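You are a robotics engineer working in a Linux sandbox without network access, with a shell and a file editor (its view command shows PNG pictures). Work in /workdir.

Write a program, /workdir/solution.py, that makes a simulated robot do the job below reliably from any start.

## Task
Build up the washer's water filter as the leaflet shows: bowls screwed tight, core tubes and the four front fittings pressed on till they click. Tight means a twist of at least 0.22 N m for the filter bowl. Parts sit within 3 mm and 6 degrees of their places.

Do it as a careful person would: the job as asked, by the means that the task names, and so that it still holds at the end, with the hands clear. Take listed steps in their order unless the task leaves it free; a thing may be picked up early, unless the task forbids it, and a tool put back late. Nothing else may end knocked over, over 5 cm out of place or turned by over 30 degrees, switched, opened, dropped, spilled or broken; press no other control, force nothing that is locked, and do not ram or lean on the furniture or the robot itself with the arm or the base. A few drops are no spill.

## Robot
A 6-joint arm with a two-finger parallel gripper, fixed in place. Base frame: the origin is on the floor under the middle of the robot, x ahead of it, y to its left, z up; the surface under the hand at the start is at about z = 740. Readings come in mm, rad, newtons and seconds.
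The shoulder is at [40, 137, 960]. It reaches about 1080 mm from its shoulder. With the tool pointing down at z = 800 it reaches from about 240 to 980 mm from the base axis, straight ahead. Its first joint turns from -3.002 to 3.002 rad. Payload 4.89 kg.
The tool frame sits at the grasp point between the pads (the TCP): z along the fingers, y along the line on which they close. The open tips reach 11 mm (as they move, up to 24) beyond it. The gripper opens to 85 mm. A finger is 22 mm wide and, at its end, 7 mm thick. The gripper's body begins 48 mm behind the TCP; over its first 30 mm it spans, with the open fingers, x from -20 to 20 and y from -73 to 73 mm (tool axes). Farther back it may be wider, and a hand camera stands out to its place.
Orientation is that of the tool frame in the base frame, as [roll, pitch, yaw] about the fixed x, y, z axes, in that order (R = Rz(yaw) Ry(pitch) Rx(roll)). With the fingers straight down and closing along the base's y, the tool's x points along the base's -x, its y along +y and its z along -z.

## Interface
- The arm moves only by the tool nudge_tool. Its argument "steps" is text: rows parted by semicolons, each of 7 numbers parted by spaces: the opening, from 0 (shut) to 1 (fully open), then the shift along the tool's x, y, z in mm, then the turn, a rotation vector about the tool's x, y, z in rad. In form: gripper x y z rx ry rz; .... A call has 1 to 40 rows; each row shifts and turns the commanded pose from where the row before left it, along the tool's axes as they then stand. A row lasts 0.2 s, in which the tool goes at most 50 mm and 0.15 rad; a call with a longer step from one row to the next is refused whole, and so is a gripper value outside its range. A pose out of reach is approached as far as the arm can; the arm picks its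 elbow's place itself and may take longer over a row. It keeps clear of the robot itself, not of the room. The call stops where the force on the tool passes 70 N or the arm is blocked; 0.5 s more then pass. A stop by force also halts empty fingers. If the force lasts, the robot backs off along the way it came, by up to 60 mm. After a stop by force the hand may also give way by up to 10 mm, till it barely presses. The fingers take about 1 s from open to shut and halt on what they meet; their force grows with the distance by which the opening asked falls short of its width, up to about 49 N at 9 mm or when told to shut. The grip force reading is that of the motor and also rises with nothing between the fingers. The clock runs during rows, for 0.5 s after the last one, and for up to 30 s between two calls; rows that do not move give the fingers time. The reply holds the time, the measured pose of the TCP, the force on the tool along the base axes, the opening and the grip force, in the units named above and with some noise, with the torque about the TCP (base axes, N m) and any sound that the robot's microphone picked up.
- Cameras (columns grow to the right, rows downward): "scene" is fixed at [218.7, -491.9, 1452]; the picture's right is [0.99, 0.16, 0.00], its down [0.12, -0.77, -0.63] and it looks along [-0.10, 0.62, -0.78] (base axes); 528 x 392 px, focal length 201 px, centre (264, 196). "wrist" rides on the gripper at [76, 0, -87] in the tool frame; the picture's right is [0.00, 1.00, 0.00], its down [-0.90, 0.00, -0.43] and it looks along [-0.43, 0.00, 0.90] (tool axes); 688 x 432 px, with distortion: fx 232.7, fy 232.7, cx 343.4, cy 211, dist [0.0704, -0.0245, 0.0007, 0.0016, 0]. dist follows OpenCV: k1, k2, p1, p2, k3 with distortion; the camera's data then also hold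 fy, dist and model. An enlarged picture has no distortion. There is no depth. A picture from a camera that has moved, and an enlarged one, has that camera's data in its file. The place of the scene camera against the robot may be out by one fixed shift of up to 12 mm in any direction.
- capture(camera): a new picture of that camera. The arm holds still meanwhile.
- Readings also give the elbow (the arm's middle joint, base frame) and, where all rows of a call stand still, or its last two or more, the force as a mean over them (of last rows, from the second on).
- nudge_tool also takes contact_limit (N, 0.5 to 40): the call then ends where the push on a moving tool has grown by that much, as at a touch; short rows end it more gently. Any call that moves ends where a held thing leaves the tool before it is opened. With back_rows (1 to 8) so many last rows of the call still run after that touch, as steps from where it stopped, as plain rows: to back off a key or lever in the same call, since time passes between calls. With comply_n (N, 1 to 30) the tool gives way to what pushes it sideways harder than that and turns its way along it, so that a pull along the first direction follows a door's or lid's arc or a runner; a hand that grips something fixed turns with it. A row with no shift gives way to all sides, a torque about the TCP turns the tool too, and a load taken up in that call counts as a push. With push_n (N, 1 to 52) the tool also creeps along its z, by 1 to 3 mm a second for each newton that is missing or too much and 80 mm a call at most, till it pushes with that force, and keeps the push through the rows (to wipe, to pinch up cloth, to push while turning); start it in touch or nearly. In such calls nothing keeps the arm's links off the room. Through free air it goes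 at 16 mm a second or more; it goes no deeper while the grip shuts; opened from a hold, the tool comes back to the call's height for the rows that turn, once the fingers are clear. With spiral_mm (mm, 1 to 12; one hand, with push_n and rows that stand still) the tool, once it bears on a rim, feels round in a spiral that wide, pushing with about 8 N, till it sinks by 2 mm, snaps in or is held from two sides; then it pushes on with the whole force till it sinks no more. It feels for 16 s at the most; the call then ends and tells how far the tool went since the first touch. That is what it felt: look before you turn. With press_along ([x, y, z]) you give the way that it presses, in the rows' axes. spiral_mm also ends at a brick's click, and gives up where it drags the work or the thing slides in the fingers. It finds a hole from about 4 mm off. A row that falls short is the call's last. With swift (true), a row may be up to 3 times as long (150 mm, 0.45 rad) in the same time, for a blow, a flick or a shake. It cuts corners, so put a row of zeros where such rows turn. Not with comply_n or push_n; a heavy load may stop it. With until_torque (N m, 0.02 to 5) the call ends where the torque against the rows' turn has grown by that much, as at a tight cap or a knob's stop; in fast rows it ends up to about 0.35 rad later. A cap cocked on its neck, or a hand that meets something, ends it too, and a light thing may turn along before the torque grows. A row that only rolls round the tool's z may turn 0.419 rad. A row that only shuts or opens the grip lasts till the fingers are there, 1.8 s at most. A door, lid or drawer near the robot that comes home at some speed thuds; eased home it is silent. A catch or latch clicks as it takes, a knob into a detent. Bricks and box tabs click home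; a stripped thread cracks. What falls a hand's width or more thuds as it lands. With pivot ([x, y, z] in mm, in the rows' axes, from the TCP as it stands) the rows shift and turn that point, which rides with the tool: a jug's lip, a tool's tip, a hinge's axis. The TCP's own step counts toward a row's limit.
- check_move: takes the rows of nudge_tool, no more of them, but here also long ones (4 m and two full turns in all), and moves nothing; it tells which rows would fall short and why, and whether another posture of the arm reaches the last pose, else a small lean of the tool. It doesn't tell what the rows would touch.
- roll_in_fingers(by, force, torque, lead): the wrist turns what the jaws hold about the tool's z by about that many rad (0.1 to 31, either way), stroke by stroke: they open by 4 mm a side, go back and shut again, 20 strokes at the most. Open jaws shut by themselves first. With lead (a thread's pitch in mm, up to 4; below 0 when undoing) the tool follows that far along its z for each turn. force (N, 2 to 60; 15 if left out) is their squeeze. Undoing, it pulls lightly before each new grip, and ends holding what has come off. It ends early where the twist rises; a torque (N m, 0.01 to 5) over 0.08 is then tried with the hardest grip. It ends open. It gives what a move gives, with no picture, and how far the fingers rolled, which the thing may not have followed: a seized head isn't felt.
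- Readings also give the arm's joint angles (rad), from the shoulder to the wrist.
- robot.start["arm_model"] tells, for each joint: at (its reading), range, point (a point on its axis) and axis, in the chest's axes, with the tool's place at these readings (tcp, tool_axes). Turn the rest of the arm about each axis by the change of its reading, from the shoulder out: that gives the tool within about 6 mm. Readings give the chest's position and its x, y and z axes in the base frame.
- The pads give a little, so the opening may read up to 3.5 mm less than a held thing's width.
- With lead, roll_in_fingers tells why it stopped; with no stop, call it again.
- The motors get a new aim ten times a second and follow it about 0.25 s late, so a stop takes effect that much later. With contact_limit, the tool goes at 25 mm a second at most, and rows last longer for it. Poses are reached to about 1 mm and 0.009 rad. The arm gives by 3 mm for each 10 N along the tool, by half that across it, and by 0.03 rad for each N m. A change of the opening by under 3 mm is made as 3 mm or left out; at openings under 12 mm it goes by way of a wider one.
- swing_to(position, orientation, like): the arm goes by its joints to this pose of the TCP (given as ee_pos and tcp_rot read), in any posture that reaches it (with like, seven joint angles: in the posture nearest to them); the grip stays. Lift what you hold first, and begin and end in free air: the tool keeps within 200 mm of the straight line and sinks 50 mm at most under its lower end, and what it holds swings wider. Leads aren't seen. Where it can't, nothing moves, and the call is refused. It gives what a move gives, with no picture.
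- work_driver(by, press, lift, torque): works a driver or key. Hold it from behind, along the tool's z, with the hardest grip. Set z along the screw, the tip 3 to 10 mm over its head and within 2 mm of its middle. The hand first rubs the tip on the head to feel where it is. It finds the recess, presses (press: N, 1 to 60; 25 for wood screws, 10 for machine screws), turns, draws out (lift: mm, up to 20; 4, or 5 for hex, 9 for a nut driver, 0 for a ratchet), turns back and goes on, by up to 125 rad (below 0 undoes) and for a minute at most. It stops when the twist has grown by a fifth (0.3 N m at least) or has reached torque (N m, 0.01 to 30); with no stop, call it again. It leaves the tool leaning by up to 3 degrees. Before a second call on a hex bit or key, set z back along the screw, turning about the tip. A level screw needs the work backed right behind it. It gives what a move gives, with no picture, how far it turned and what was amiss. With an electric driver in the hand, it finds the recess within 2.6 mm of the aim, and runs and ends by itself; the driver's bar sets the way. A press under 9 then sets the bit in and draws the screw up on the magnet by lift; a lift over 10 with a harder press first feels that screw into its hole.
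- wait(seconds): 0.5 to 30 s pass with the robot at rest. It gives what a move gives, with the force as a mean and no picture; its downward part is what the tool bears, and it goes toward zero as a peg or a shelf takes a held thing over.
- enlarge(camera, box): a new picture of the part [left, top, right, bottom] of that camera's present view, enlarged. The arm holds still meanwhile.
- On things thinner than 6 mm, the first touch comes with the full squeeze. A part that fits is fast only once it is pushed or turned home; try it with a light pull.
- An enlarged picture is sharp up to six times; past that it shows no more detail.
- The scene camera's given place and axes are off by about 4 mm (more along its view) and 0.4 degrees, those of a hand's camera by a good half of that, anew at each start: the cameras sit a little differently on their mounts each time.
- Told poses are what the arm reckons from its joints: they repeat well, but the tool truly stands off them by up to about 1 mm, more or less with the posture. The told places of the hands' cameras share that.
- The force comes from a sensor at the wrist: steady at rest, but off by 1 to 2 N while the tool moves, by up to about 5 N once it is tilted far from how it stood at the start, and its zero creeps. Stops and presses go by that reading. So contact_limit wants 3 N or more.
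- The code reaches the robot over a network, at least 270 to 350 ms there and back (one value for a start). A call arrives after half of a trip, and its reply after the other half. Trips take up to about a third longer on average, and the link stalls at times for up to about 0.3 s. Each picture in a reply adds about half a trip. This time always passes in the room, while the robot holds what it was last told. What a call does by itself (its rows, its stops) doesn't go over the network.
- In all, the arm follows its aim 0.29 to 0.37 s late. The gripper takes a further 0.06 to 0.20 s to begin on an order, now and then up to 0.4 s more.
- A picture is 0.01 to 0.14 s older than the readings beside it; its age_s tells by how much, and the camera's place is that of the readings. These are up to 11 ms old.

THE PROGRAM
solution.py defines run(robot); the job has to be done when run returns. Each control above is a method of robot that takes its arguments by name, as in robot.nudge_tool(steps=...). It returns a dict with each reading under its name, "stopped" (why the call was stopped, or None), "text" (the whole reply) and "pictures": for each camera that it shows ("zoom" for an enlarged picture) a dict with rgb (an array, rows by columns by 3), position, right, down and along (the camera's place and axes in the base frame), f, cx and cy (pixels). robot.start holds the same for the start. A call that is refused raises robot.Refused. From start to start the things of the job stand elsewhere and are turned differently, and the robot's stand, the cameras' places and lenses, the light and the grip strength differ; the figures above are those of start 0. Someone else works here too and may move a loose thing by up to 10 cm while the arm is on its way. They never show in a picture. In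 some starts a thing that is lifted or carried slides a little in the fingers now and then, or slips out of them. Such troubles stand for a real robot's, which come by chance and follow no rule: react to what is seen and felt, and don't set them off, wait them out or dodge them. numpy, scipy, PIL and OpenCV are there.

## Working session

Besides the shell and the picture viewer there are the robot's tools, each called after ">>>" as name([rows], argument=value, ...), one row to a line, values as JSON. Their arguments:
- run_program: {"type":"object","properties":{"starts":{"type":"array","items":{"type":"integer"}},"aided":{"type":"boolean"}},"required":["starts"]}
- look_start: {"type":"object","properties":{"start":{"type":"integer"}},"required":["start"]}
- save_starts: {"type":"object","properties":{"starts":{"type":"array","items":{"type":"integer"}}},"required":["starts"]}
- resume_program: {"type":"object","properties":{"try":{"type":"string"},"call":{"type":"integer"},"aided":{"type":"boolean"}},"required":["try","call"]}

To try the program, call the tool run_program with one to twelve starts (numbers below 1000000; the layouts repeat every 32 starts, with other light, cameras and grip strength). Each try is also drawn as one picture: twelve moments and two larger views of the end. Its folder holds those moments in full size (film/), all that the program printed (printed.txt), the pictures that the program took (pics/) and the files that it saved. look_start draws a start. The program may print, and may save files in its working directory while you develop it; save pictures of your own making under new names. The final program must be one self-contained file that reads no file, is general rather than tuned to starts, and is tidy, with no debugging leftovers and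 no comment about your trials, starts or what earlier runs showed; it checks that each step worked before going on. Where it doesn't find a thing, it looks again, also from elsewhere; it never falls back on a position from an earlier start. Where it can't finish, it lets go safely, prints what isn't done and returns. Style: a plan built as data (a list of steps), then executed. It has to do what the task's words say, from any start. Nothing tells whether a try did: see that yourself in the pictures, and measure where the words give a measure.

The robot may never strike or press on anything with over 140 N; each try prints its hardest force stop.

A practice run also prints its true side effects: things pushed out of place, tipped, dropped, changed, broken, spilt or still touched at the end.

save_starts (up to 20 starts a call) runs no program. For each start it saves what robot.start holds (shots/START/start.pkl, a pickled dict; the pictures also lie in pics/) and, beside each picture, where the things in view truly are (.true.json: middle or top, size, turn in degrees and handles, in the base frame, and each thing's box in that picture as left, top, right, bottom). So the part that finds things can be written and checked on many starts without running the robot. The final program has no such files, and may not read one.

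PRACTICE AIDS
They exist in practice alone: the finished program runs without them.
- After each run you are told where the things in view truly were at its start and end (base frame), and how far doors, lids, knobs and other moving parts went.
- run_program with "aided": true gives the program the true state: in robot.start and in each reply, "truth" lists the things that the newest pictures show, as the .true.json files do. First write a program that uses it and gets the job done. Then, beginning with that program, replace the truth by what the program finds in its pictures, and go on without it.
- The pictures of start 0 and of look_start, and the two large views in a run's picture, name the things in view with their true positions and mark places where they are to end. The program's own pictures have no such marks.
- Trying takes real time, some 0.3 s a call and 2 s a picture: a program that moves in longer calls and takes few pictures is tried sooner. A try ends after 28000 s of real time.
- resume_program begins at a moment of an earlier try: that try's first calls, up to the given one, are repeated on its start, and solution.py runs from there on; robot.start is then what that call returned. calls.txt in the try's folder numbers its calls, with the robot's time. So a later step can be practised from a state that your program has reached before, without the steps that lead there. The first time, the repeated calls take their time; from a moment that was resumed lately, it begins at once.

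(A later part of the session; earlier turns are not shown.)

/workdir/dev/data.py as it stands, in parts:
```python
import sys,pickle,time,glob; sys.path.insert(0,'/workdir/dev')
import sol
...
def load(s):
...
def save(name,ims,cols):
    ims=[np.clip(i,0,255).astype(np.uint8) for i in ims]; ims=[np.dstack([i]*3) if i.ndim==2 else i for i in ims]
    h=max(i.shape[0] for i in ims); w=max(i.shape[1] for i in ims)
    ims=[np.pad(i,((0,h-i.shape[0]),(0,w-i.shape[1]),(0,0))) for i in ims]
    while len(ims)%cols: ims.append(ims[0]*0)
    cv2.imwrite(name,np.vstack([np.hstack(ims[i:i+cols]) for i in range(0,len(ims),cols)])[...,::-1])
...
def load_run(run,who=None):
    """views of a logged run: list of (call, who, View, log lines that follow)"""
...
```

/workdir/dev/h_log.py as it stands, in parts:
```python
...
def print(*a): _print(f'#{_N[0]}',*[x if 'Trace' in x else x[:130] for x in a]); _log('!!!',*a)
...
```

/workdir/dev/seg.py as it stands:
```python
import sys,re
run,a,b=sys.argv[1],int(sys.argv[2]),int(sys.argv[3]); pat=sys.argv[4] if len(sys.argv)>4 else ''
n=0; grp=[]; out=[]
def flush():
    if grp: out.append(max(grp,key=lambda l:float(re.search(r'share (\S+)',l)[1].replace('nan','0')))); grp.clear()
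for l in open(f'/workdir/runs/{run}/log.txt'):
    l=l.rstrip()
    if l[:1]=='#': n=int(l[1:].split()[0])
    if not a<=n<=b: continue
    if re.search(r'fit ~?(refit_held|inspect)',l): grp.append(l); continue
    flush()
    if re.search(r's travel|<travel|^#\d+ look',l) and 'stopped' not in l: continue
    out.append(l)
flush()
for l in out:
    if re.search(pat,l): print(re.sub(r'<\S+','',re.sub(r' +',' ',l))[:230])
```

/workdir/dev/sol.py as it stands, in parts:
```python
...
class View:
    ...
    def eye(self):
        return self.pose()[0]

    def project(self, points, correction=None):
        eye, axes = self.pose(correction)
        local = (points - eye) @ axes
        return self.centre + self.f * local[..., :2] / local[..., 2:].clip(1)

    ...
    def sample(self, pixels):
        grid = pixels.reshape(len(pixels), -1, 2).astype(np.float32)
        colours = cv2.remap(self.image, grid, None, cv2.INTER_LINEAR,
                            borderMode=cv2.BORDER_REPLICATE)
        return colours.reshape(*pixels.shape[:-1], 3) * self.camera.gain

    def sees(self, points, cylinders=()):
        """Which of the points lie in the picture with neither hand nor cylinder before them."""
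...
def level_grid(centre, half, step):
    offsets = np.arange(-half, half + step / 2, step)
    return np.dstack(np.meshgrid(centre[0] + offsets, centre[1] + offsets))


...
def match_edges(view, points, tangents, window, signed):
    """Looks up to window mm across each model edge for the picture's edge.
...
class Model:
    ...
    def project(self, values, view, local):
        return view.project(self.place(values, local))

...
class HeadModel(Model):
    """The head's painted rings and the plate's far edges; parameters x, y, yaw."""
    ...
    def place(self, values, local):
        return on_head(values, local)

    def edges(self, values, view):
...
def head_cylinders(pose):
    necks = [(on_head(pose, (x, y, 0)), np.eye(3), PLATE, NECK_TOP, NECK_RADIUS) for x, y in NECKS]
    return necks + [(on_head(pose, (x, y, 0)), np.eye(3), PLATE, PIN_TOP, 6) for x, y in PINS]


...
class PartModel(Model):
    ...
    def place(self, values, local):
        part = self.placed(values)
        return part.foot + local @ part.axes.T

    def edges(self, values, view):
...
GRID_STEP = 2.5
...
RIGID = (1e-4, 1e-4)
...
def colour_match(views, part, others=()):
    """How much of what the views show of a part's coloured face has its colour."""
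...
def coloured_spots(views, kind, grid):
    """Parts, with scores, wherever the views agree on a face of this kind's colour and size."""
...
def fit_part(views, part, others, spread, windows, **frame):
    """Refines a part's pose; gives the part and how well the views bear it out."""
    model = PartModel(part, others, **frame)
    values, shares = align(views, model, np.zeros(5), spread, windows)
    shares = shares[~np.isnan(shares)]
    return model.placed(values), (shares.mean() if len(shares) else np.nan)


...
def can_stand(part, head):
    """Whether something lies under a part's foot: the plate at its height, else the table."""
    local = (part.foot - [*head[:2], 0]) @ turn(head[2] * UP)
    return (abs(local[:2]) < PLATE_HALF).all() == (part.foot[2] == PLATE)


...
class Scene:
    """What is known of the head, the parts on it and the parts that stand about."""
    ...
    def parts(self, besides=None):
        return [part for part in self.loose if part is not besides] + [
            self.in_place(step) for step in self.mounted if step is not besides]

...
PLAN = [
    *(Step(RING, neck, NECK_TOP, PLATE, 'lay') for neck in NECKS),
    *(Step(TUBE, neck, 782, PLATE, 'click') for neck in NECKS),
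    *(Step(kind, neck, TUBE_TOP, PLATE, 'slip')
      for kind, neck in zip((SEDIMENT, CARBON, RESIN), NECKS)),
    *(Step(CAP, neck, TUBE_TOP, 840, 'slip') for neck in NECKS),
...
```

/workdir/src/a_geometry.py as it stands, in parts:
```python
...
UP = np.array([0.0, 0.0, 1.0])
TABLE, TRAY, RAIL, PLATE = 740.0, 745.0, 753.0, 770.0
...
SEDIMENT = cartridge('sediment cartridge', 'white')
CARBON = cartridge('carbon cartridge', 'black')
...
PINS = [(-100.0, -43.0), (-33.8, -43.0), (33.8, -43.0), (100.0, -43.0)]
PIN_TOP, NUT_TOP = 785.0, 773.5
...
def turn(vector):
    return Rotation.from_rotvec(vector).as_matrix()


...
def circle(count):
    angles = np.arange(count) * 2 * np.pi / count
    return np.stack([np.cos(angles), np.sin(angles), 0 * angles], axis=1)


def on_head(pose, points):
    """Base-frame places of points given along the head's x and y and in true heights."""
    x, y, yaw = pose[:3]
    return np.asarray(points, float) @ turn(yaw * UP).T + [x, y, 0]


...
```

>>> run_program(starts=[4,19], aided=true)

```text
start 4: the program ran to its end; ended at 2857 s after 1384 calls; force stops 1, the hardest at 72 N; side effects: none; picture: runs/030_start4/film.png
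truly, at the start (base frame, mm): filter head middle [711.0, 161.0, 763.0], turned 46.0 degrees; seal ring middle [410.0, 410.0, 755.0], turned -45.0 degrees; sediment cartridge middle [686.0, 446.0, 780.0], turned -45.0 degrees; cartridge cap middle [512.0, 513.0, 752.0], turned -45.0 degrees; seal ring middle [470.0, 350.0, 755.0], turned -45.0 degrees; carbon cartridge middle [565.0, 566.0, 780.0], turned -45.0 degrees; cartridge cap middle [573.0, 453.0, 752.0], turned -45.0 degrees; seal ring middle [530.0, 290.0, 755.0], turned -45.0 degrees; resin cartridge middle [626.0, 506.0, 780.0], turned -45.0 degrees; cartridge cap middle [633.0, 393.0, 752.0], turned -45.0 degrees; core tube middle [463.0, 463.0, 784.0], turned -45.0 degrees; filter bowl middle [986.0, 124.0, 793.0], turned -45.0 degrees; core tube middle [523.0, 403.0, 784.0], turned -45.0 degrees; filter bowl middle [1046.0, 64.0, 793.0], turned -45.0 degrees; core tube middle [583.0, 343.0, 784.0], turned -45.0 degrees; filter bowl middle [1107.0, 4.0, 793.0], turned -45.0 degrees
truly, at the end (base frame, mm): filter head middle [714.0, 155.0, 763.0], turned 40.0 degrees; sediment cartridge middle [631.0, 122.0, 805.0], turned 79.0 degrees; cartridge cap middle [632.0, 122.0, 847.0], turned 49.0 degrees; seal ring middle [631.0, 121.0, 772.0], turned 82.0 degrees; carbon cartridge middle [697.0, 177.0, 805.0], turned 78.0 degrees; cartridge cap middle [696.0, 176.0, 847.0], turned 55.0 degrees; seal ring middle [695.0, 176.0, 772.0], turned 87.0 degrees; resin cartridge middle [761.0, 232.0, 805.0], turned 54.0 degrees; cartridge cap middle [761.0, 232.0, 847.0], turned 63.0 degrees; filter bowl middle [631.0, 122.0, 822.0], turned 73.0 degrees; filter bowl middle [696.0, 177.0, 822.0], turned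 76.0 degrees; filter bowl middle [761.0, 232.0, 822.0], turned 81.0 degrees; inlet hose tail middle [666.0, 58.0, 796.0], turned 97.0 degrees; outlet hose tail middle [621.0, 400.0, 767.0], turned -77.0 degrees; pressure gauge middle [716.0, 101.0, 790.0], turned -54.0 degrees; shut-off wheel middle [768.0, 145.0, 789.0], turned 92.0 degrees
#70 seal ring at -85 mm along the head: the seal ring is not where it was
#138 seal ring at -85 mm along the head: the seal ring is not where it was
#235 seal ring at +0 mm along the head: the seal ring is not where it was
#678 filter bowl at +85 mm along the head: the filter bowl is not where it was
#912 outlet hose tail at +100 mm along the head: the head is not where it was
#979 outlet hose tail at +100 mm along the head: the head is not where it was
#1046 outlet hose tail at +100 mm along the head: the head is not where it was
#1113 outlet hose tail at +100 mm along the head: the head is not where it was
#1179 outlet hose tail at +100 mm along the head: the head is not where it was
#1244 outlet hose tail at +100 mm along the head: the head is not where it was
#1309 outlet hose tail at +100 mm along the head: the head is not where it was
#1376 outlet hose tail at +100 mm along the head: the head is not where it was
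#1384 not done: outlet hose tail at +100 mm along the head

start 19: the program ran to its end; ended at 2543 s after 1281 calls; force stops 0; side effects: none; picture: runs/030_start19/film.png
truly, at the start (base frame, mm): filter head middle [707.0, 215.0, 763.0], turned -120.0 degrees; seal ring middle [410.0, 481.0, 755.0], turned -45.0 degrees; sediment cartridge middle [686.0, 516.0, 780.0], turned -45.0 degrees; cartridge cap middle [513.0, 583.0, 752.0], turned -45.0 degrees; seal ring middle [470.0, 421.0, 755.0], turned -45.0 degrees; carbon cartridge middle [566.0, 636.0, 780.0], turned -45.0 degrees; cartridge cap middle [573.0, 523.0, 752.0], turned -45.0 degrees; seal ring middle [530.0, 361.0, 755.0], turned -45.0 degrees; resin cartridge middle [626.0, 576.0, 780.0], turned -45.0 degrees; cartridge cap middle [633.0, 463.0, 752.0], turned -45.0 degrees; core tube middle [463.0, 534.0, 784.0], turned -45.0 degrees; filter bowl middle [986.0, 194.0, 793.0], turned -45.0 degrees; core tube middle [523.0, 474.0, 784.0], turned -45.0 degrees; filter bowl middle [1047.0, 134.0, 793.0], turned -45.0 degrees; core tube middle [583.0, 414.0, 784.0], turned -45.0 degrees; filter bowl middle [1107.0, 74.0, 793.0], turned -45.0 degrees
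truly, at the end (base frame, mm): filter head middle [705.0, 217.0, 763.0], turned -123.0 degrees; seal ring middle [683.0, 131.0, 772.0], turned -99.0 degrees; sediment cartridge middle [775.0, 274.0, 805.0], turned -83.0 degrees; cartridge cap middle [683.0, 131.0, 847.0], turned -119.0 degrees; seal ring middle [774.0, 273.0, 772.0], turned -89.0 degrees; carbon cartridge middle [728.0, 202.0, 805.0], turned -84.0 degrees; cartridge cap middle [774.0, 274.0, 847.0], turned -111.0 degrees; resin cartridge middle [683.0, 131.0, 805.0], turned -108.0 degrees; cartridge cap middle [729.0, 202.0, 847.0], turned -106.0 degrees; filter bowl middle [774.0, 274.0, 822.0], turned -94.0 degrees; filter bowl middle [728.0, 202.0, 822.0], turned -87.0 degrees; filter bowl middle [683.0, 130.0, 822.0], turned -87.0 degrees; inlet hose tail middle [722.0, 324.0, 796.0], turned -125.0 degrees; outlet hose tail middle [842.0, -115.0, 751.0], turned -138.0 degrees; pressure gauge middle [687.0, 269.0, 790.0], turned -24.0 degrees; shut-off wheel middle [650.0, 211.0, 789.0], turned -76.0 degrees
#73 seal ring at -85 mm along the head: the seal ring is not where it was
#169 seal ring at +0 mm along the head: the seal ring is not where it was
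#264 seal ring at +85 mm along the head: the seal ring is not where it was
#674 filter bowl at +0 mm along the head: the fingers do not get at the filter bowl
#923 outlet hose tail at +100 mm along the head: the outlet hose tail slipped from the fingers
#972 outlet hose tail at +100 mm along the head: the outlet hose tail is not where it was
#1025 outlet hose tail at +100 mm along the head: the outlet hose tail is not where it was
#1078 outlet hose tail at +100 mm along the head: the outlet hose tail is not where it was
#1129 outlet hose tail at +100 mm along the head: the outlet hose tail is not where it was
#1177 outlet hose tail at +100 mm along the head: the outlet hose tail is not where it was
#1227 outlet hose tail at +100 mm along the head: the outlet hose tail is not where it was
#1279 outlet hose tail at +100 mm along the head: the outlet hose tail is not where it was
#1281 not done: outlet hose tail at +100 mm along the head
```

```bash
cd /workdir && python dev/seg.py 030_start4 53 71 | cut -c1-170; echo; python dev/seg.py 030_start19 53 74 | cut -c1-170; grep -n "70 N\|passed\|force" runs/030_start4/log.txt | cut -c1-250
```

```text
 fit refit_loose seal ring [410.39 409.73 753. ] moved [-0.12 -0.04 0. ] lean 0.0 share 0.84 col 1.00 true-est [-0.39 0.27 -0. ] tilt 0
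#57 121s hover [392.8, 429.0, 792.3] F [-0.9, 0.4, 0.8] o 18.9
 fit refit_loose seal ring [410.58 409.96 753. ] moved [ 0.19 0.22 -0. ] lean 0.0 share 0.96 col 1.00 true-est [-0.58 0.04 -0. ] tilt 0
#59 122s close_on [392.8, 428.9, 792.3] F [-0.9, 0.6, 1.1] o 18.9
#60 124s lower [393.0, 429.0, 778.6] F [-1.0, 1.2, 0.0] o 18.9
 fit refit_loose seal ring [410.67 409.93 753. ] moved [ 0.09 -0.03 -0. ] lean 0.0 share 0.95 col 1.00 true-est [-0.67 0.07 -0. ] tilt 0
#62 126s close_on [393.0, 429.0, 778.8] F [-0.8, 1.0, 0.0] o 18.9
#63 128s grip [393.0, 429.0, 778.8] F [-0.9, 1.1, 0.0] o 5.5
#64 130s take [392.7, 428.9, 803.3] F [-0.5, 1.3, -0.3] o 5.5
#66 137s lower [301.6, 498.5, 766.7] F [-0.4, 1.2, 0.6] o 5.5 stopped in row 18: TOUCH
#67 139s grip [301.6, 498.4, 766.7] F [0.0, 1.2, 0.3] o 18.9
#68 140s put_down [301.6, 498.5, 780.6] F [-0.1, 0.8, 0.3] o 18.9
 fit refit_loose seal ring [322.72 480.17 740. ] moved [ 1.49 0.59 -0. ] lean 0.0 share 0.32 col 0.34
!!! seal ring at -85 mm along the head: the seal ring is not where it was
#71 146s make_safe [303.0, 494.7, 893.2] F [-0.3, 0.3, -0.8] o 18.9

 found 19 of 19 [('seal rin', 530.0, 361.0, 752.0), ('seal rin', 470.0, 421.0, 753.0), ('seal rin', 410.0, 481.0, 752.0), ('shut-off', 923.0, 109.0, 745.0), ('cartridg', 
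===== seal ring at -85 mm along the head call 54
 fit refit_loose seal ring [470.28 420.48 753.01] moved [-0. -0.23 0.01] lean 0.0 share 0.93 col 1.00 true-est [-0.28 0.52 -0.01] tilt 0
#58 124s hover [490.3, 403.9, 793.6] F [0.1, -0.7, 2.7] o 18.1
 fit refit_loose seal ring [470.1 420.95 753.01] moved [-0.17 0.47 0. ] lean 0.0 share 0.98 col 1.00 true-est [-0.1 0.05 -0.01] tilt 0
#60 125s close_on [490.3, 403.8, 793.6] F [0.3, -0.3, 2.9] o 18.1
#61 127s lower [490.2, 403.9, 779.0] F [0.2, -1.0, 2.7] o 18.1
 fit refit_loose seal ring [470.01 420.95 753.01] moved [-0.09 0. 0. ] lean 0.0 share 0.98 col 1.00 true-est [-0.01 0.05 -0.01] tilt 0
#63 129s close_on [490.5, 404.8, 778.2] F [-0.2, -0.7, 2.9] o 18.1
#64 131s grip [490.5, 404.8, 778.2] F [-0.2, -0.9, 3.0] o 5.2
#65 133s take [490.3, 404.6, 804.0] F [-0.2, -0.9, 2.4] o 5.2
#67 141s lower [358.7, 376.1, 766.6] F [0.5, -0.9, 3.7] o 5.2 stopped in row 18: TOUCH
#68 142s grip [358.7, 376.1, 766.6] F [0.1, -0.9, 2.8] o 18.9
#69 144s put_down [359.0, 376.0, 780.4] F [0.3, -1.1, 2.1] o 18.9
 fit refit_loose seal ring [334.91 387.25 740. ] moved [-1.41 -4.51 0. ] lean 0.0 share 0.41 col 0.33 true-est [-0.91 -6.25 -0. ] tilt 0
#72 155s hover [318.9, 405.8, 776.9] F [-0.1, -0.1, -0.1] o 18.9
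 fit refit_loose seal ring [335.77 386.87 740. ] moved [ 0.86 -0.37 0. ] lean 0.0 share 0.39 col 0.42
!!! seal ring at -85 mm along the head: the seal ring is not where it was
#74 157s make_safe [318.9, 405.8, 797.2] F [-0.5, 0.2, -0.2] o 18.9
1060:#740 1569s grip<clasp<close_on [746.6, -218.7, 763.4] F [13.3, 5.5, 13.3] o 17.7 stops so far: 1, the hardest at 72 N | stopped in row 1: the force on the tool passed its limit at 72 N (the readings are from after the stop); the commanded pose i
```

```bash
cd /workdir && python dev/seg.py 030_start4 728 760 | cut -c1-200; echo; python dev/seg.py 030_start4 895 915 | cut -c1-170; echo;  python dev/seg.py 030_start19 640 675 | cut -c1-170
```

```text
 found 5 of 5 [('shut-off', 923.0, 38.0, 745.0), ('outlet h', 1022.0, -61.0, 746.0), ('inlet ho', 856.0, -29.0, 745.0), ('pressure', 881.0, -149.0, 739.0), ('filter b', 1107.0, 3.0, 746.0)]
 fit refit_loose filter bowl [1107.49 3.15 745. ] moved [ 0.1 0.4 -0. ] lean 0.0 share 0.71 col 0.62 true-est [-0.49 0.85 0. ] tilt 0
#732 1538s hover [933.0, -222.3, 946.6] F [-0.3, -0.7, 0.5] o 69.2 out of reach, approached as far as the arm can: row 6 (row 6: joint 3 at its end (1 is at the shoulder); short by 5.0 mm and 0.0 rad)
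 fit refit_loose filter bowl [1107.45 3.06 745. ] moved [-0.04 -0.09 -0. ] lean 0.0 share 0.72 col 0.53 true-est [-0.45 0.94 0. ] tilt 0
#734 1540s close_on [933.0, -222.3, 946.9] F [-0.3, -1.0, 0.7] o 69.2
#735 1542s lower [935.9, -233.4, 932.6] F [-0.3, -1.1, 0.3] o 69.2 out of reach, approached as far as the arm can: row 8 (row 8: joint 3 at its end (1 is at the shoulder); short by 4.0 mm and 0.0 rad)
 fit refit_loose filter bowl [1107.37 3.07 745. ] moved [-0.08 0.01 0. ] lean 0.0 share 0.72 col 0.61 true-est [-0.37 0.93 0. ] tilt 0
#737 1552s close_on [852.6, -227.8, 849.9] F [0.5, -1.4, 0.2] o 69.2
#738 1561s close_on [770.0, -221.9, 768.1] F [-0.2, -1.4, 0.2] o 69.2
#739 1567s close_on [739.3, -222.6, 752.7] F [37.9, -6.9, 53.3] o 73.1
#740 1569s grip [746.6, -218.7, 763.4] F [13.3, 5.5, 13.3] o 17.7 stops so far: 1, the hardest at 72 N | stopped in row 1: the force on the tool passed its limit at 72 N (the readings are from after t
#741 1571s grip [745.9, -220.0, 764.4] F [0.2, -1.3, 0.0] o 68.8 stops so far: 1, the hardest at 72 N
#742 1573s take [742.8, -221.0, 793.4] F [0.1, -1.2, -0.4] o 68.8 stops so far: 1, the hardest at 72 N
 fit refit_loose filter bowl [1106.97 3.36 745. ] moved [-0.4 0.29 0. ] lean 0.0 share 0.60 col 0.19 true-est [ 0.03 0.64 -0. ] tilt 0
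#746 1583s hover [1101.3, 1.9, 875.1] F [1.4, -2.3, 0.2] o 68.8 stops so far: 1, the hardest at 72 N
 fit refit_loose filter bowl [1107.1 3.49 745. ] moved [0.13 0.13 0. ] lean 0.0 share 0.61 col 0.24 true-est [-0.1 0.51 -0. ] tilt 0
#748 1585s close_on [1101.2, 1.9, 875.0] F [1.5, -2.1, 0.2] o 68.8 stops so far: 1, the hardest at 72 N
#749 1589s lower [1101.8, 2.1, 836.0] F [1.7, -2.1, 0.9] o 68.8 stops so far: 1, the hardest at 72 N
 fit refit_loose filter bowl [1109.17 3.84 745.01] moved [2.08 0.35 0. ] lean 0.0 share 0.49 col 0.20 true-est [-2.17 0.16 -0.01] tilt 0
#751 1590s close_on [1103.4, 2.7, 836.3] F [1.6, -2.0, 0.2] o 68.8 stops so far: 1, the hardest at 72 N
#752 1592s grip [1103.5, 2.6, 836.2] F [1.3, -1.9, 0.2] o 50.8 stops so far: 1, the hardest at 72 N
#753 1594s take [1103.6, 2.9, 861.2] F [1.2, -1.5, -0.8] o 50.8 stops so far: 1, the hardest at 72 N
#755 1603s lower [768.3, -116.5, 830.8] F [1.5, -1.2, 1.1] o 50.8 stops so far: 1, the hardest at 72 N | stopped in row 20: TOUCH
#756 1605s grip [768.3, -116.5, 830.8] F [2.0, -1.8, 0.5] o 68.3 stops so far: 1, the hardest at 72 N
#757 1607s put_down [768.3, -116.1, 869.5] F [1.3, -1.7, -0.3] o 68.3 stops so far: 1, the hardest at 72 N
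 fit refit_loose filter bowl [ 772.03 -116.68 740. ] moved [-2.07 0.22 0. ] lean 0.0 share 0.69 col 0.18 true-est [-1.03 0.68 -0. ] tilt 0
#760 1616s hover [771.1, -118.3, 867.3] F [-0.3, -1.0, 0.1] o 68.3 stops so far: 1, the hardest at 72 N

#896 1954s lower [795.5, -147.1, 769.6] F [0.5, -0.6, 0.6] o 22.8 stops so far: 1, the hardest at 72 N | stopped in row 20: TOUCH
#897 1956s grip [795.5, -147.2, 769.6] F [0.5, -0.6, 0.1] o 40.7 stops so far: 1, the hardest at 72 N
#898 1958s put_down [795.1, -147.0, 819.9] F [0.6, -1.2, -0.5] o 40.7 stops so far: 1, the hardest at 72 N
 fit refit_loose outlet hose tail [ 800.01 -149.39 740. ] moved [-0.22 -0.48 0. ] lean 0.0 share 0.61 col 0.68
#901 1964s hover [799.7, -150.5, 817.6] F [0.0, -0.9, 0.0] o 40.7 stops so far: 1, the hardest at 72 N
 fit refit_loose outlet hose tail [ 799.96 -149.3 740. ] moved [-0.05 0.09 0. ] lean 0.0 share 0.79 col 0.73
#903 1966s close_on [799.7, -150.5, 817.7] F [0.1, -0.9, -0.2] o 40.7 stops so far: 1, the hardest at 72 N
#904 1970s lower [799.8, -150.7, 766.9] F [-0.5, -1.2, 0.2] o 40.7 stops so far: 1, the hardest at 72 N
 fit refit_loose outlet hose tail [ 800.01 -149.5 740.01] moved [ 0.05 -0.21 0.01] lean 0.0 share 0.75 col 0.75
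#906 1972s close_on [799.9, -149.5, 767.0] F [-0.4, -1.7, 0.5] o 40.7 stops so far: 1, the hardest at 72 N
#907 1974s grip [799.9, -149.5, 767.2] F [-0.9, -1.4, 0.6] o 22.8 stops so far: 1, the hardest at 72 N
#908 1975s take [800.0, -149.6, 792.8] F [0.0, -0.7, -0.6] o 22.8 stops so far: 1, the hardest at 72 N
 fit ~refit_held outlet hose tail [818.88 186.63 816.28] moved [ 0.14 0.12 -0.24] lean 0.2 share 0.60 col 0.79
 head [714.83 154.97] 40.41 [] [0.53]
 head [714.85 154.96] 40.40 [] [0.53]
!!! outlet hose tail at +100 mm along the head: the head is not where it was
#913 1987s make_safe [818.5, 186.7, 864.5] F [0.3, -1.3, -0.8] o 22.8 stops so far: 1, the hardest at 72 N
#915 1996s lower [724.7, -56.1, 767.3] F [-0.2, -1.3, 0.4] o 22.8 stops so far: 1, the hardest at 72 N | stopped in row 20: TOUCH

 fit refit_loose filter bowl [1047.14 133.7 745.05] moved [ 0.19 -0.07 0.02] lean 0.0 share 0.69 col 0.58 true-est [-0.14 0.3 -0.05] tilt 0
#641 1271s close_on [905.0, 207.5, 877.3] F [0.1, 0.0, -0.6] o 68.8
#642 1274s lower [910.1, 215.7, 840.0] F [0.0, 0.1, -0.6] o 68.8
 fit refit_loose filter bowl [1047.15 133.57 745.05] moved [ 0.01 -0.13 0. ] lean 0.0 share 0.75 col 0.55 true-est [-0.15 0.43 -0.05] tilt 0
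#644 1284s close_on [849.2, 122.0, 805.8] F [1.3, 0.7, -1.1] o 68.8
#645 1287s close_on [827.4, 89.4, 793.3] F [0.8, 0.4, -0.9] o 68.8
#646 1290s grip [827.3, 89.4, 793.2] F [0.7, 0.4, -0.8] o 0.0
#647 1292s grip [827.3, 89.4, 793.2] F [0.7, 0.3, -1.1] o 68.8
#648 1294s take [822.2, 81.0, 830.3] F [0.6, 0.0, -1.1] o 68.8
 fit refit_loose filter bowl [1046.92 133.55 745.06] moved [-0.23 -0.02 0.01] lean 0.0 share 0.69 col 0.57 true-est [ 0.08 0.45 -0.06] tilt 0
#652 1301s hover [909.8, 205.3, 874.6] F [0.7, -0.1, -1.1] o 68.8
 fit refit_loose filter bowl [1047.03 133.63 745.08] moved [0.11 0.08 0.02] lean 0.0 share 0.68 col 0.57 true-est [-0.03 0.37 -0.08] tilt 0
#654 1303s close_on [909.8, 205.2, 874.5] F [0.9, 0.1, -1.1] o 68.8
#655 1306s lower [913.8, 213.7, 837.4] F [0.6, 0.4, -1.0] o 68.8
 fit refit_loose filter bowl [1046.99 133.66 745.09] moved [-0.04 0.02 0.01] lean 0.0 share 0.76 col 0.56 true-est [ 0.01 0.34 -0.09] tilt 0
#657 1316s close_on [857.5, 113.3, 807.8] F [0.9, 0.5, -0.7] o 68.8
#658 1319s close_on [840.7, 82.7, 799.1] F [0.7, 0.3, -1.1] o 68.8
#659 1321s grip [840.7, 82.9, 799.1] F [0.7, 0.1, -1.3] o 0.0
#660 1324s grip [840.7, 82.9, 799.1] F [0.6, 0.2, -1.4] o 68.5
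#661 1326s take [836.2, 74.1, 836.3] F [0.6, 0.9, -1.3] o 68.5
 fit refit_loose filter bowl [1046.77 133.78 745.09] moved [-0.22 0.12 0. ] lean 0.0 share 0.66 col 0.57 true-est [ 0.23 0.22 -0.09] tilt 0
#665 1334s hover [914.0, 201.1, 876.1] F [0.6, -0.2, -0.9] o 68.5
 fit refit_loose filter bowl [1047.15 133.59 745.12] moved [ 0.39 -0.19 0.02] lean 0.0 share 0.69 col 0.58 true-est [-0.15 0.41 -0.12] tilt 0
#667 1336s close_on [912.9, 200.4, 876.1] F [0.6, 0.2, -1.0] o 68.5
#668 1340s lower [917.4, 209.2, 838.5] F [0.9, 0.1, -0.6] o 68.5
 fit refit_loose filter bowl [1047.19 133.92 745.12] moved [0.03 0.33 0.01] lean 0.0 share 0.73 col 0.56 true-est [-0.19 0.08 -0.12] tilt 0
#670 1350s close_on [866.9, 104.4, 805.9] F [0.2, 0.7, -1.0] o 68.5
#671 1352s close_on [854.2, 78.6, 797.6] F [0.3, 0.4, -0.7] o 68.5
#672 1355s grip [854.1, 78.6, 797.7] F [0.8, 0.7, -0.7] o 0.0
#673 1357s grip [854.1, 78.6, 797.7] F [0.4, 0.4, -0.8] o 68.8
#674 1359s take [850.9, 69.2, 835.6] F [0.5, 0.0, -1.2] o 68.8
!!! filter bowl at +0 mm along the head: the fingers do not get at the filter bowl
#675 1361s make_safe [848.7, 65.1, 854.7] F [0.6, 0.4, -1.4] o 68.8
```

```bash
cd /workdir && grep -E "^#(67[0-9]|72[6-9]|73[01]) " runs/030_start4/log.txt | cut -c1-420; echo; grep -E "^#(6[23][0-9]|640) " runs/030_start19/log.txt | cut -c1-420 | tail -14; grep -c "out of reach" runs/0{25,30}*/log.txt
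```

```text
#670 1430s roll<screw<fasten [695.9, 176.2, 865.0] F [0.9, -1.3, 0.0] o 73.6 fingers rolled: 18.762 | strokes: 8 | stopped: the twist at the wrist rose to the torque asked for
#671 1432s fasten<advance<carry_out [695.8, 176.3, 904.3] F [0.0, -1.2, -0.2] o 73.6 
#672 1437s travel<inspect<carry_out [696.3, 176.7, 920.8] F [-0.2, -1.2, -0.5] o 73.6 
#673 look track_head
#674 look inspect
#675 1444s travel<hover<take [874.1, 100.3, 917.8] F [-1.3, -1.0, -0.2] o 68.3 out of reach, approached as far as the arm can: row 19 (row 19: joint 3 at its end (1 is at the shoulder); short by 11.0 mm and 0.122 rad)
#676 1445s travel<hover<take [866.3, 107.8, 915.8] F [-0.9, -2.2, -0.2] o 68.3 
#677 1446s travel<hover<take [875.3, 102.6, 914.8] F [-1.7, -1.4, -0.4] o 68.3 out of reach, approached as far as the arm can: row 2 (row 2: joint 3 at its end (1 is at the shoulder); short by 13.0 mm and 0.122 rad)
#678 look hover
#679 1449s make_safe<recover<carry_out [867.8, 103.3, 933.6] F [-0.4, -1.7, -0.8] o 68.3 
#726 look survey
#727 1522s travel<survey<recover [853.0, -305.6, 988.9] F [1.4, -0.6, 0.2] o 85.1 
#728 look survey
#729 1534s travel<hover<take [929.1, -210.9, 965.2] F [-0.2, -1.5, -1.0] o 69.2 out of reach, approached as far as the arm can: row 7 (row 7: joint 3 at its end (1 is at the shoulder); short by 5.0 mm and 0.035 rad)
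#730 1535s travel<hover<take [929.0, -209.1, 964.5] F [0.2, -1.5, 0.1] o 69.2 out of reach, approached as far as the arm can: row 1 (row 1: joint 3 at its end (1 is at the shoulder); short by 17.0 mm and 0.105 rad)
#731 look hover

#627 look hover
#628 1238s close_on<take<fetch [899.0, 214.4, 877.8] F [1.1, -0.3, -1.1] o 68.8 
#629 1241s lower<close_on<take [905.5, 222.6, 841.0] F [0.8, -0.3, -0.3] o 68.8 
#630 look close_on
#631 1251s close_on<take<fetch [827.0, 136.6, 805.0] F [0.9, 0.1, -0.6] o 68.8 
#632 1255s close_on<take<fetch [796.0, 102.4, 790.5] F [1.3, 0.4, -0.8] o 68.8 
#633 1257s grip<clasp<close_on [795.9, 102.5, 790.5] F [1.6, 0.4, -0.5] o 0.0 
#634 1259s grip<clasp<close_on [795.9, 102.5, 790.5] F [1.0, 0.4, -1.1] o 68.8 
#635 1261s take<fetch<advance [789.6, 93.9, 827.9] F [0.5, -0.1, -0.8] o 68.8 
#636 1264s travel<hover<take [890.4, 208.6, 917.4] F [0.1, 0.1, -0.5] o 68.8 
#637 1266s travel<hover<take [899.5, 202.7, 917.6] F [0.5, 0.7, -0.9] o 68.8 out of reach, approached as far as the arm can: row 2 (row 2: joint 3 at its end (1 is at the shoulder); short by 14.0 mm and 0.122 rad)
#638 look hover
#639 1269s hover<take<fetch [904.9, 207.5, 877.2] F [0.6, 0.3, -1.1] o 68.8 
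#640 look hover
runs/025_start0/log.txt:0
runs/025_start1/log.txt:0
runs/025_start19/log.txt:0
runs/025_start21/log.txt:0
runs/025_start4/log.txt:0
runs/025_start5/log.txt:0
runs/030_start19/log.txt:9
runs/030_start4/log.txt:7
```

```bash
cd /workdir && python dev/seg.py 030_start19 908 925 | cut -c1-230;  grep -E "^#(92[0-4]) " runs/030_start19/log.txt | cut -c1-330; cat > /tmp/t11.py <<'E'
import sys; sys.path.insert(0,'/workdir/dev')
from data import *
ims=[]
S=pickle.load(open('/workdir/runs/030_start4/states.pkl','rb'))
for n,w,v,r in load_run('030_start4',lambda n,w,r:909<n<913 and w=='track_head'):
    st=S[n]; sc=Scene(); sc.head=np.array(st['head']); sc.mounted=[PLAN[i] for i in st['mounted']]
    m=HeadModel(c for p in sc.parts() for c in p.cylinders); L,T=m.edges(sc.head,v); P=m.place(sc.head,L); T=m.place(sc.head,L+T)-P
    _,_,off,wt=match_edges(v,P,T,1.5,True); im=np.ascontiguousarray(v.raw).copy()
    for p,o,k in zip(v.project(P),off,wt): cv2.circle(im,tuple(int(x) for x in p),2,(0,255,0) if abs(o)<.6 and k>.5 else (255,0,255),-1)
    ims.append(im)
for n,w,v,r in load_run('030_start19',lambda n,w,r:(915<n<924 and w in('close_on',)) or n in(972,)): ims.append(v.raw)
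D=load_run('027_start7',lambda n,w,r:w=='survey' and n<56)
D.sort(key=lambda d:np.linalg.norm(d[2].project(np.array([[590,682,790.]]))-[344,216])); ims.append(D[0][2].raw)
save('/tmp/m.png',ims,2)
E
python /tmp/t11.py
```

```text
#908 1980s fasten [722.3, 324.3, 851.4] F [0.5, -0.5, -0.1] o 31.4
 head [704.66 216.51] 237.41 [] [0.9]
 fit ~inspect inlet hose tail [722.31 323.97 774.46] moved [0.02 0.04 0.96] lean 0.0 share 0.82 col 0.69
 done True
===== outlet hose tail at +100 mm along the head call 911
 fit refit_loose outlet hose tail [1021.81 9.91 745. ] moved [-0.5 -0.25 -0. ] lean 0.0 share 0.65 col 0.67
#915 1994s hover [1017.4, 12.0, 825.1] F [-0.2, 0.6, 0.5] o 40.7
 fit refit_loose outlet hose tail [1021.89 9.49 745.01] moved [ 0.08 -0.41 0.01] lean 0.0 share 0.79 col 0.83
#917 1995s close_on [1017.4, 11.3, 825.3] F [-0.2, 0.8, 0.8] o 40.7
#918 2000s lower [1017.3, 11.4, 773.2] F [-0.3, 1.1, 0.6] o 40.7
 fit refit_loose outlet hose tail [1022.26 9.37 745.02] moved [ 0.37 -0.12 0.01] lean 0.0 share 0.71 col 1.00
#920 2001s close_on [1018.5, 12.4, 774.6] F [0.1, 1.0, 0.7] o 40.7
#921 2003s grip [1018.5, 12.4, 774.9] F [0.0, 0.7, 1.1] o 22.9
#922 2005s take [1018.3, 12.8, 799.6] F [-0.1, 1.0, -0.1] o 22.9
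#923 2009s travel [809.1, -79.6, 803.7] F [-0.5, 0.4, 0.6] o 0.0 stopped in row 16: the held thing left the tool; the commanded pose is now the measured one
!!! outlet hose tail at +100 mm along the head: the outlet hose tail slipped from the fingers
#924 2011s make_safe [808.9, -79.6, 823.8] F [-0.5, 0.9, 0.0] o 0.0
#920 2001s close_on<take<fetch [1018.5, 12.4, 774.6] F [0.1, 1.0, 0.7] o 40.7 
#921 2003s grip<clasp<close_on [1018.5, 12.4, 774.9] F [0.0, 0.7, 1.1] o 22.9 
#922 2005s take<fetch<advance [1018.3, 12.8, 799.6] F [-0.1, 1.0, -0.1] o 22.9 
#923 2009s travel<put_down<fetch [809.1, -79.6, 803.7] F [-0.5, 0.4, 0.6] o 0.0 stopped in row 16: the held thing left the tool; the commanded pose is now the measured one
#924 2011s make_safe<recover<carry_out [808.9, -79.6, 823.8] F [-0.5, 0.9, 0.0] o 0.0 
```

View /tmp/m.png

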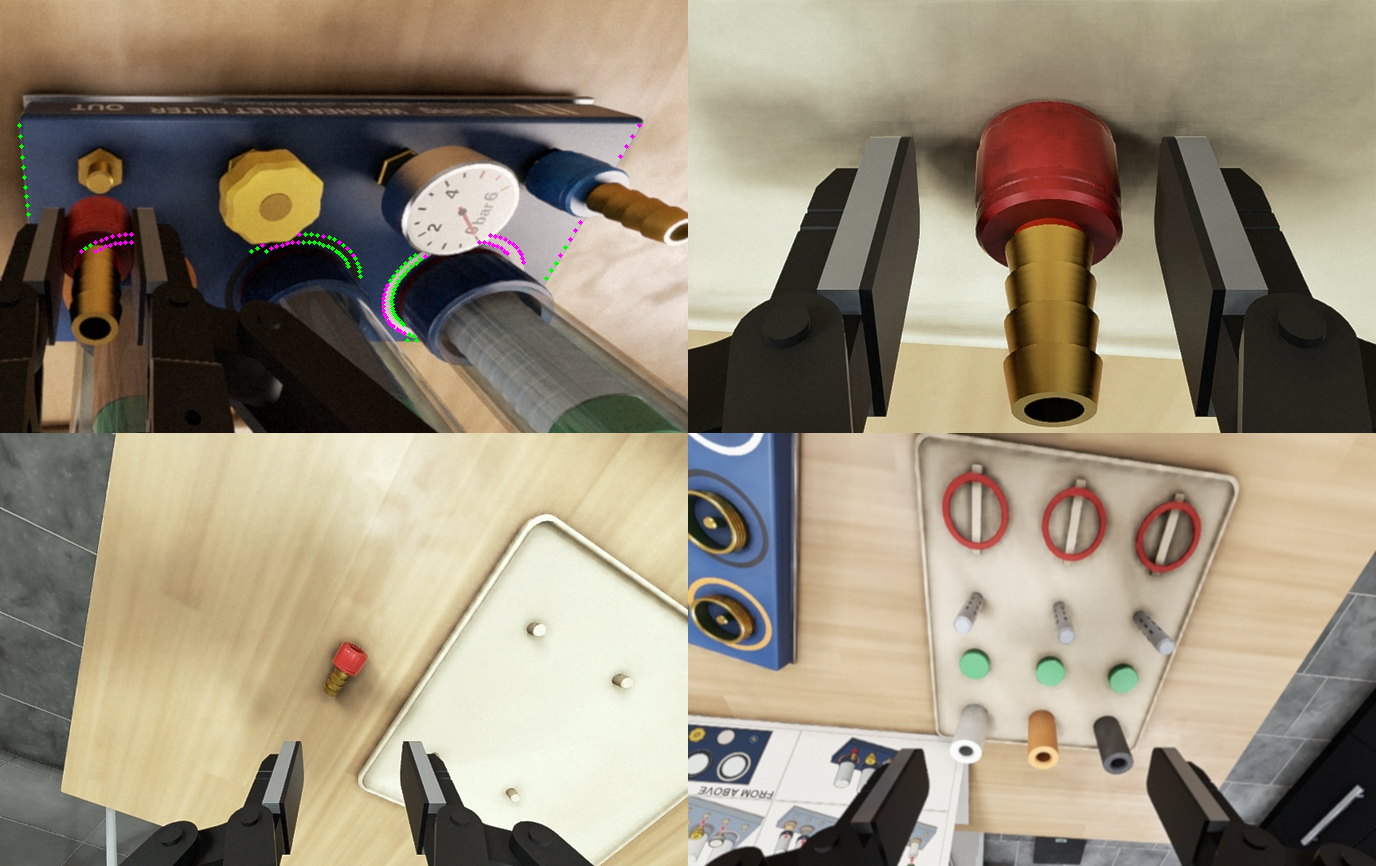

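```bash
cd /workdir && cat > /tmp/t12.py <<'E'
import sys; sys.path.insert(0,'/workdir/dev')
from data import *
import os,shutil
def load_states(run):
    d=f'/workdir/runs/{run}/'; S=pickle.load(open(d+'states.pkl','rb')); return S
D=load_run('027_start7',lambda n,w,r:w=='survey' and n<56); V=[d[2] for d in D]
S=load_states('027_start7'); head=np.array(S[50]['head']); grid=level_grid(head,560,GRID_STEP); hiding=head_cylinders(head)
print(V[0].camera.gain)
for kind in (SEDIMENT,CARBON):
    for spot,contrast in [s for s in coloured_spots(V,kind,grid) if can_stand(s[0],head)][:20]:
        ends=np.array([spot.foot+UP,spot.foot+kind.height*UP])
        near=sorted((v for v in V if v.sees(ends,hiding).any()),key=lambda v:np.linalg.norm(v.eye-spot.foot))[:5]
        if len(near)<2: continue
        part,share=fit_part(near,spot,hiding,(5,5,2,*RIGID),(5,3,2,1.5,1))
        if share>.3: print(kind.name,part.foot,f'{contrast:.2f} {share:.2f} {colour_match(near,part,hiding):.2f}',len(near))
for f in ((530,742),(651,622),(590,682)):
    P=np.array([*f,814.5])+14*circle(24)
    print(f,[np.median(v.sample(v.project(P)),0).round() for v in V if v.sees(P).all()])
E
python /tmp/t12.py
```

```text
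[1.13 1.13 1.13]
sediment cartridge [651.07 622.18 745.17] 0.59 0.66 1.00 5
sediment cartridge [651.1  622.24 745.04] 0.55 0.66 1.00 5
sediment cartridge [530.51 742.73 745.  ] 0.52 0.87 0.75 5
sediment cartridge [530.51 742.77 744.91] 0.51 0.87 0.75 5
sediment cartridge [1233.01  673.83  744.85] 0.37 0.37 0.62 2
sediment cartridge [1235.18  675.7   740.76] 0.29 0.37 0.64 2
sediment cartridge [888.24 471.04 739.8 ] 0.29 0.33 0.76 5
sediment cartridge [884.95 469.33 743.49] 0.25 0.31 0.77 5
carbon cartridge [530.52 742.77 744.91] 0.56 0.87 0.59 5
carbon cartridge [530.51 742.72 745.01] 0.49 0.87 0.59 5
(530, 742) [array([133., 131., 135.], dtype=float32), array([86., 85., 88.], dtype=float32), array([143., 142., 147.], dtype=float32)]
(651, 622) [array([282., 282., 282.], dtype=float32), array([258., 258., 259.], dtype=float32), array([268., 269., 269.], dtype=float32), array([253., 254., 253.], dtype=float32)]
(590, 682) [array([272., 234., 175.], dtype=float32), array([277., 239., 177.], dtype=float32), array([251., 209., 136.], dtype=float32), array([260., 218., 147.], dtype=float32), array([272., 228., 153.], dtype=float32)]
```

```bash
cd /workdir && cat > /tmp/t13.py <<'E'
import sys; sys.path.insert(0,'/workdir/dev')
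from data import *
for run in ('030_start4','030_start19','027_start7'):
    S=pickle.load(open(f'/workdir/runs/{run}/states.pkl','rb')); head=np.array(S[50]['head'])
    V=[d[2] for d in load_run(run,lambda n,w,r:w=='calibrate')]
    st=S[50]['cam']
    for v in V: v.camera.correction=np.array(st['correction'])
    R={}
    for v in V:
        for x,y in PINS:
            for k,out in enumerate(circle(6)):
                al=np.cross(UP,out); eye=(v.eye-[*head[:2],0])@turn(head[2]*UP)-[x,y,0]
                far=eye@out<9.5; z=NUT_TOP if far else PLATE
                L=np.array([x,y,z])+9.5*out+np.arange(-3,4,2)[:,None]*al; P=on_head(head,L); T=on_head(head,L-al)-P
                ok=v.sees(P,[(*c[:4],c[4]+1) for c in head_cylinders(head)])
                if ok.all():
                    _,_,off,w=match_edges(v,P,T,1.5,True); R.setdefault((k,bool(far)),[]).extend(off[w>.5])
    print(run,{k:(round(float(np.median(r)),2),len(r)) for k,r in sorted(R.items()) if r})
E
python /tmp/t13.py
```

```text
030_start4 {(0, False): (-0.51, 44), (0, True): (0.04, 28), (1, False): (-0.68, 64), (1, True): (-0.01, 40), (2, False): (-0.64, 84), (2, True): (0.09, 20), (3, False): (-0.74, 64), (3, True): (0.19, 28), (4, False): (-0.51, 36), (4, True): (0.12, 36), (5, False): (-0.17, 12), (5, True): (0.2, 40)}
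030_start19 {(0, False): (-0.64, 58), (0, True): (-0.01, 24), (1, False): (-0.74, 64), (1, True): (-0.03, 28), (2, False): (-0.47, 56), (2, True): (0.01, 40), (3, False): (-0.52, 48), (3, True): (0.08, 28), (4, False): (-0.55, 36), (4, True): (0.03, 32), (5, False): (-0.43, 40), (5, True): (0.05, 44)}
027_start7 {(0, False): (-0.71, 32), (0, True): (-0.02, 32), (1, False): (-0.54, 60), (1, True): (0.13, 20), (2, False): (-0.68, 72), (2, True): (0.18, 28), (3, False): (-0.63, 64), (3, True): (0.42, 20), (4, False): (-0.32, 40), (4, True): (0.08, 32), (5, False): (-0.05, 20), (5, True): (0.13, 44)}
```

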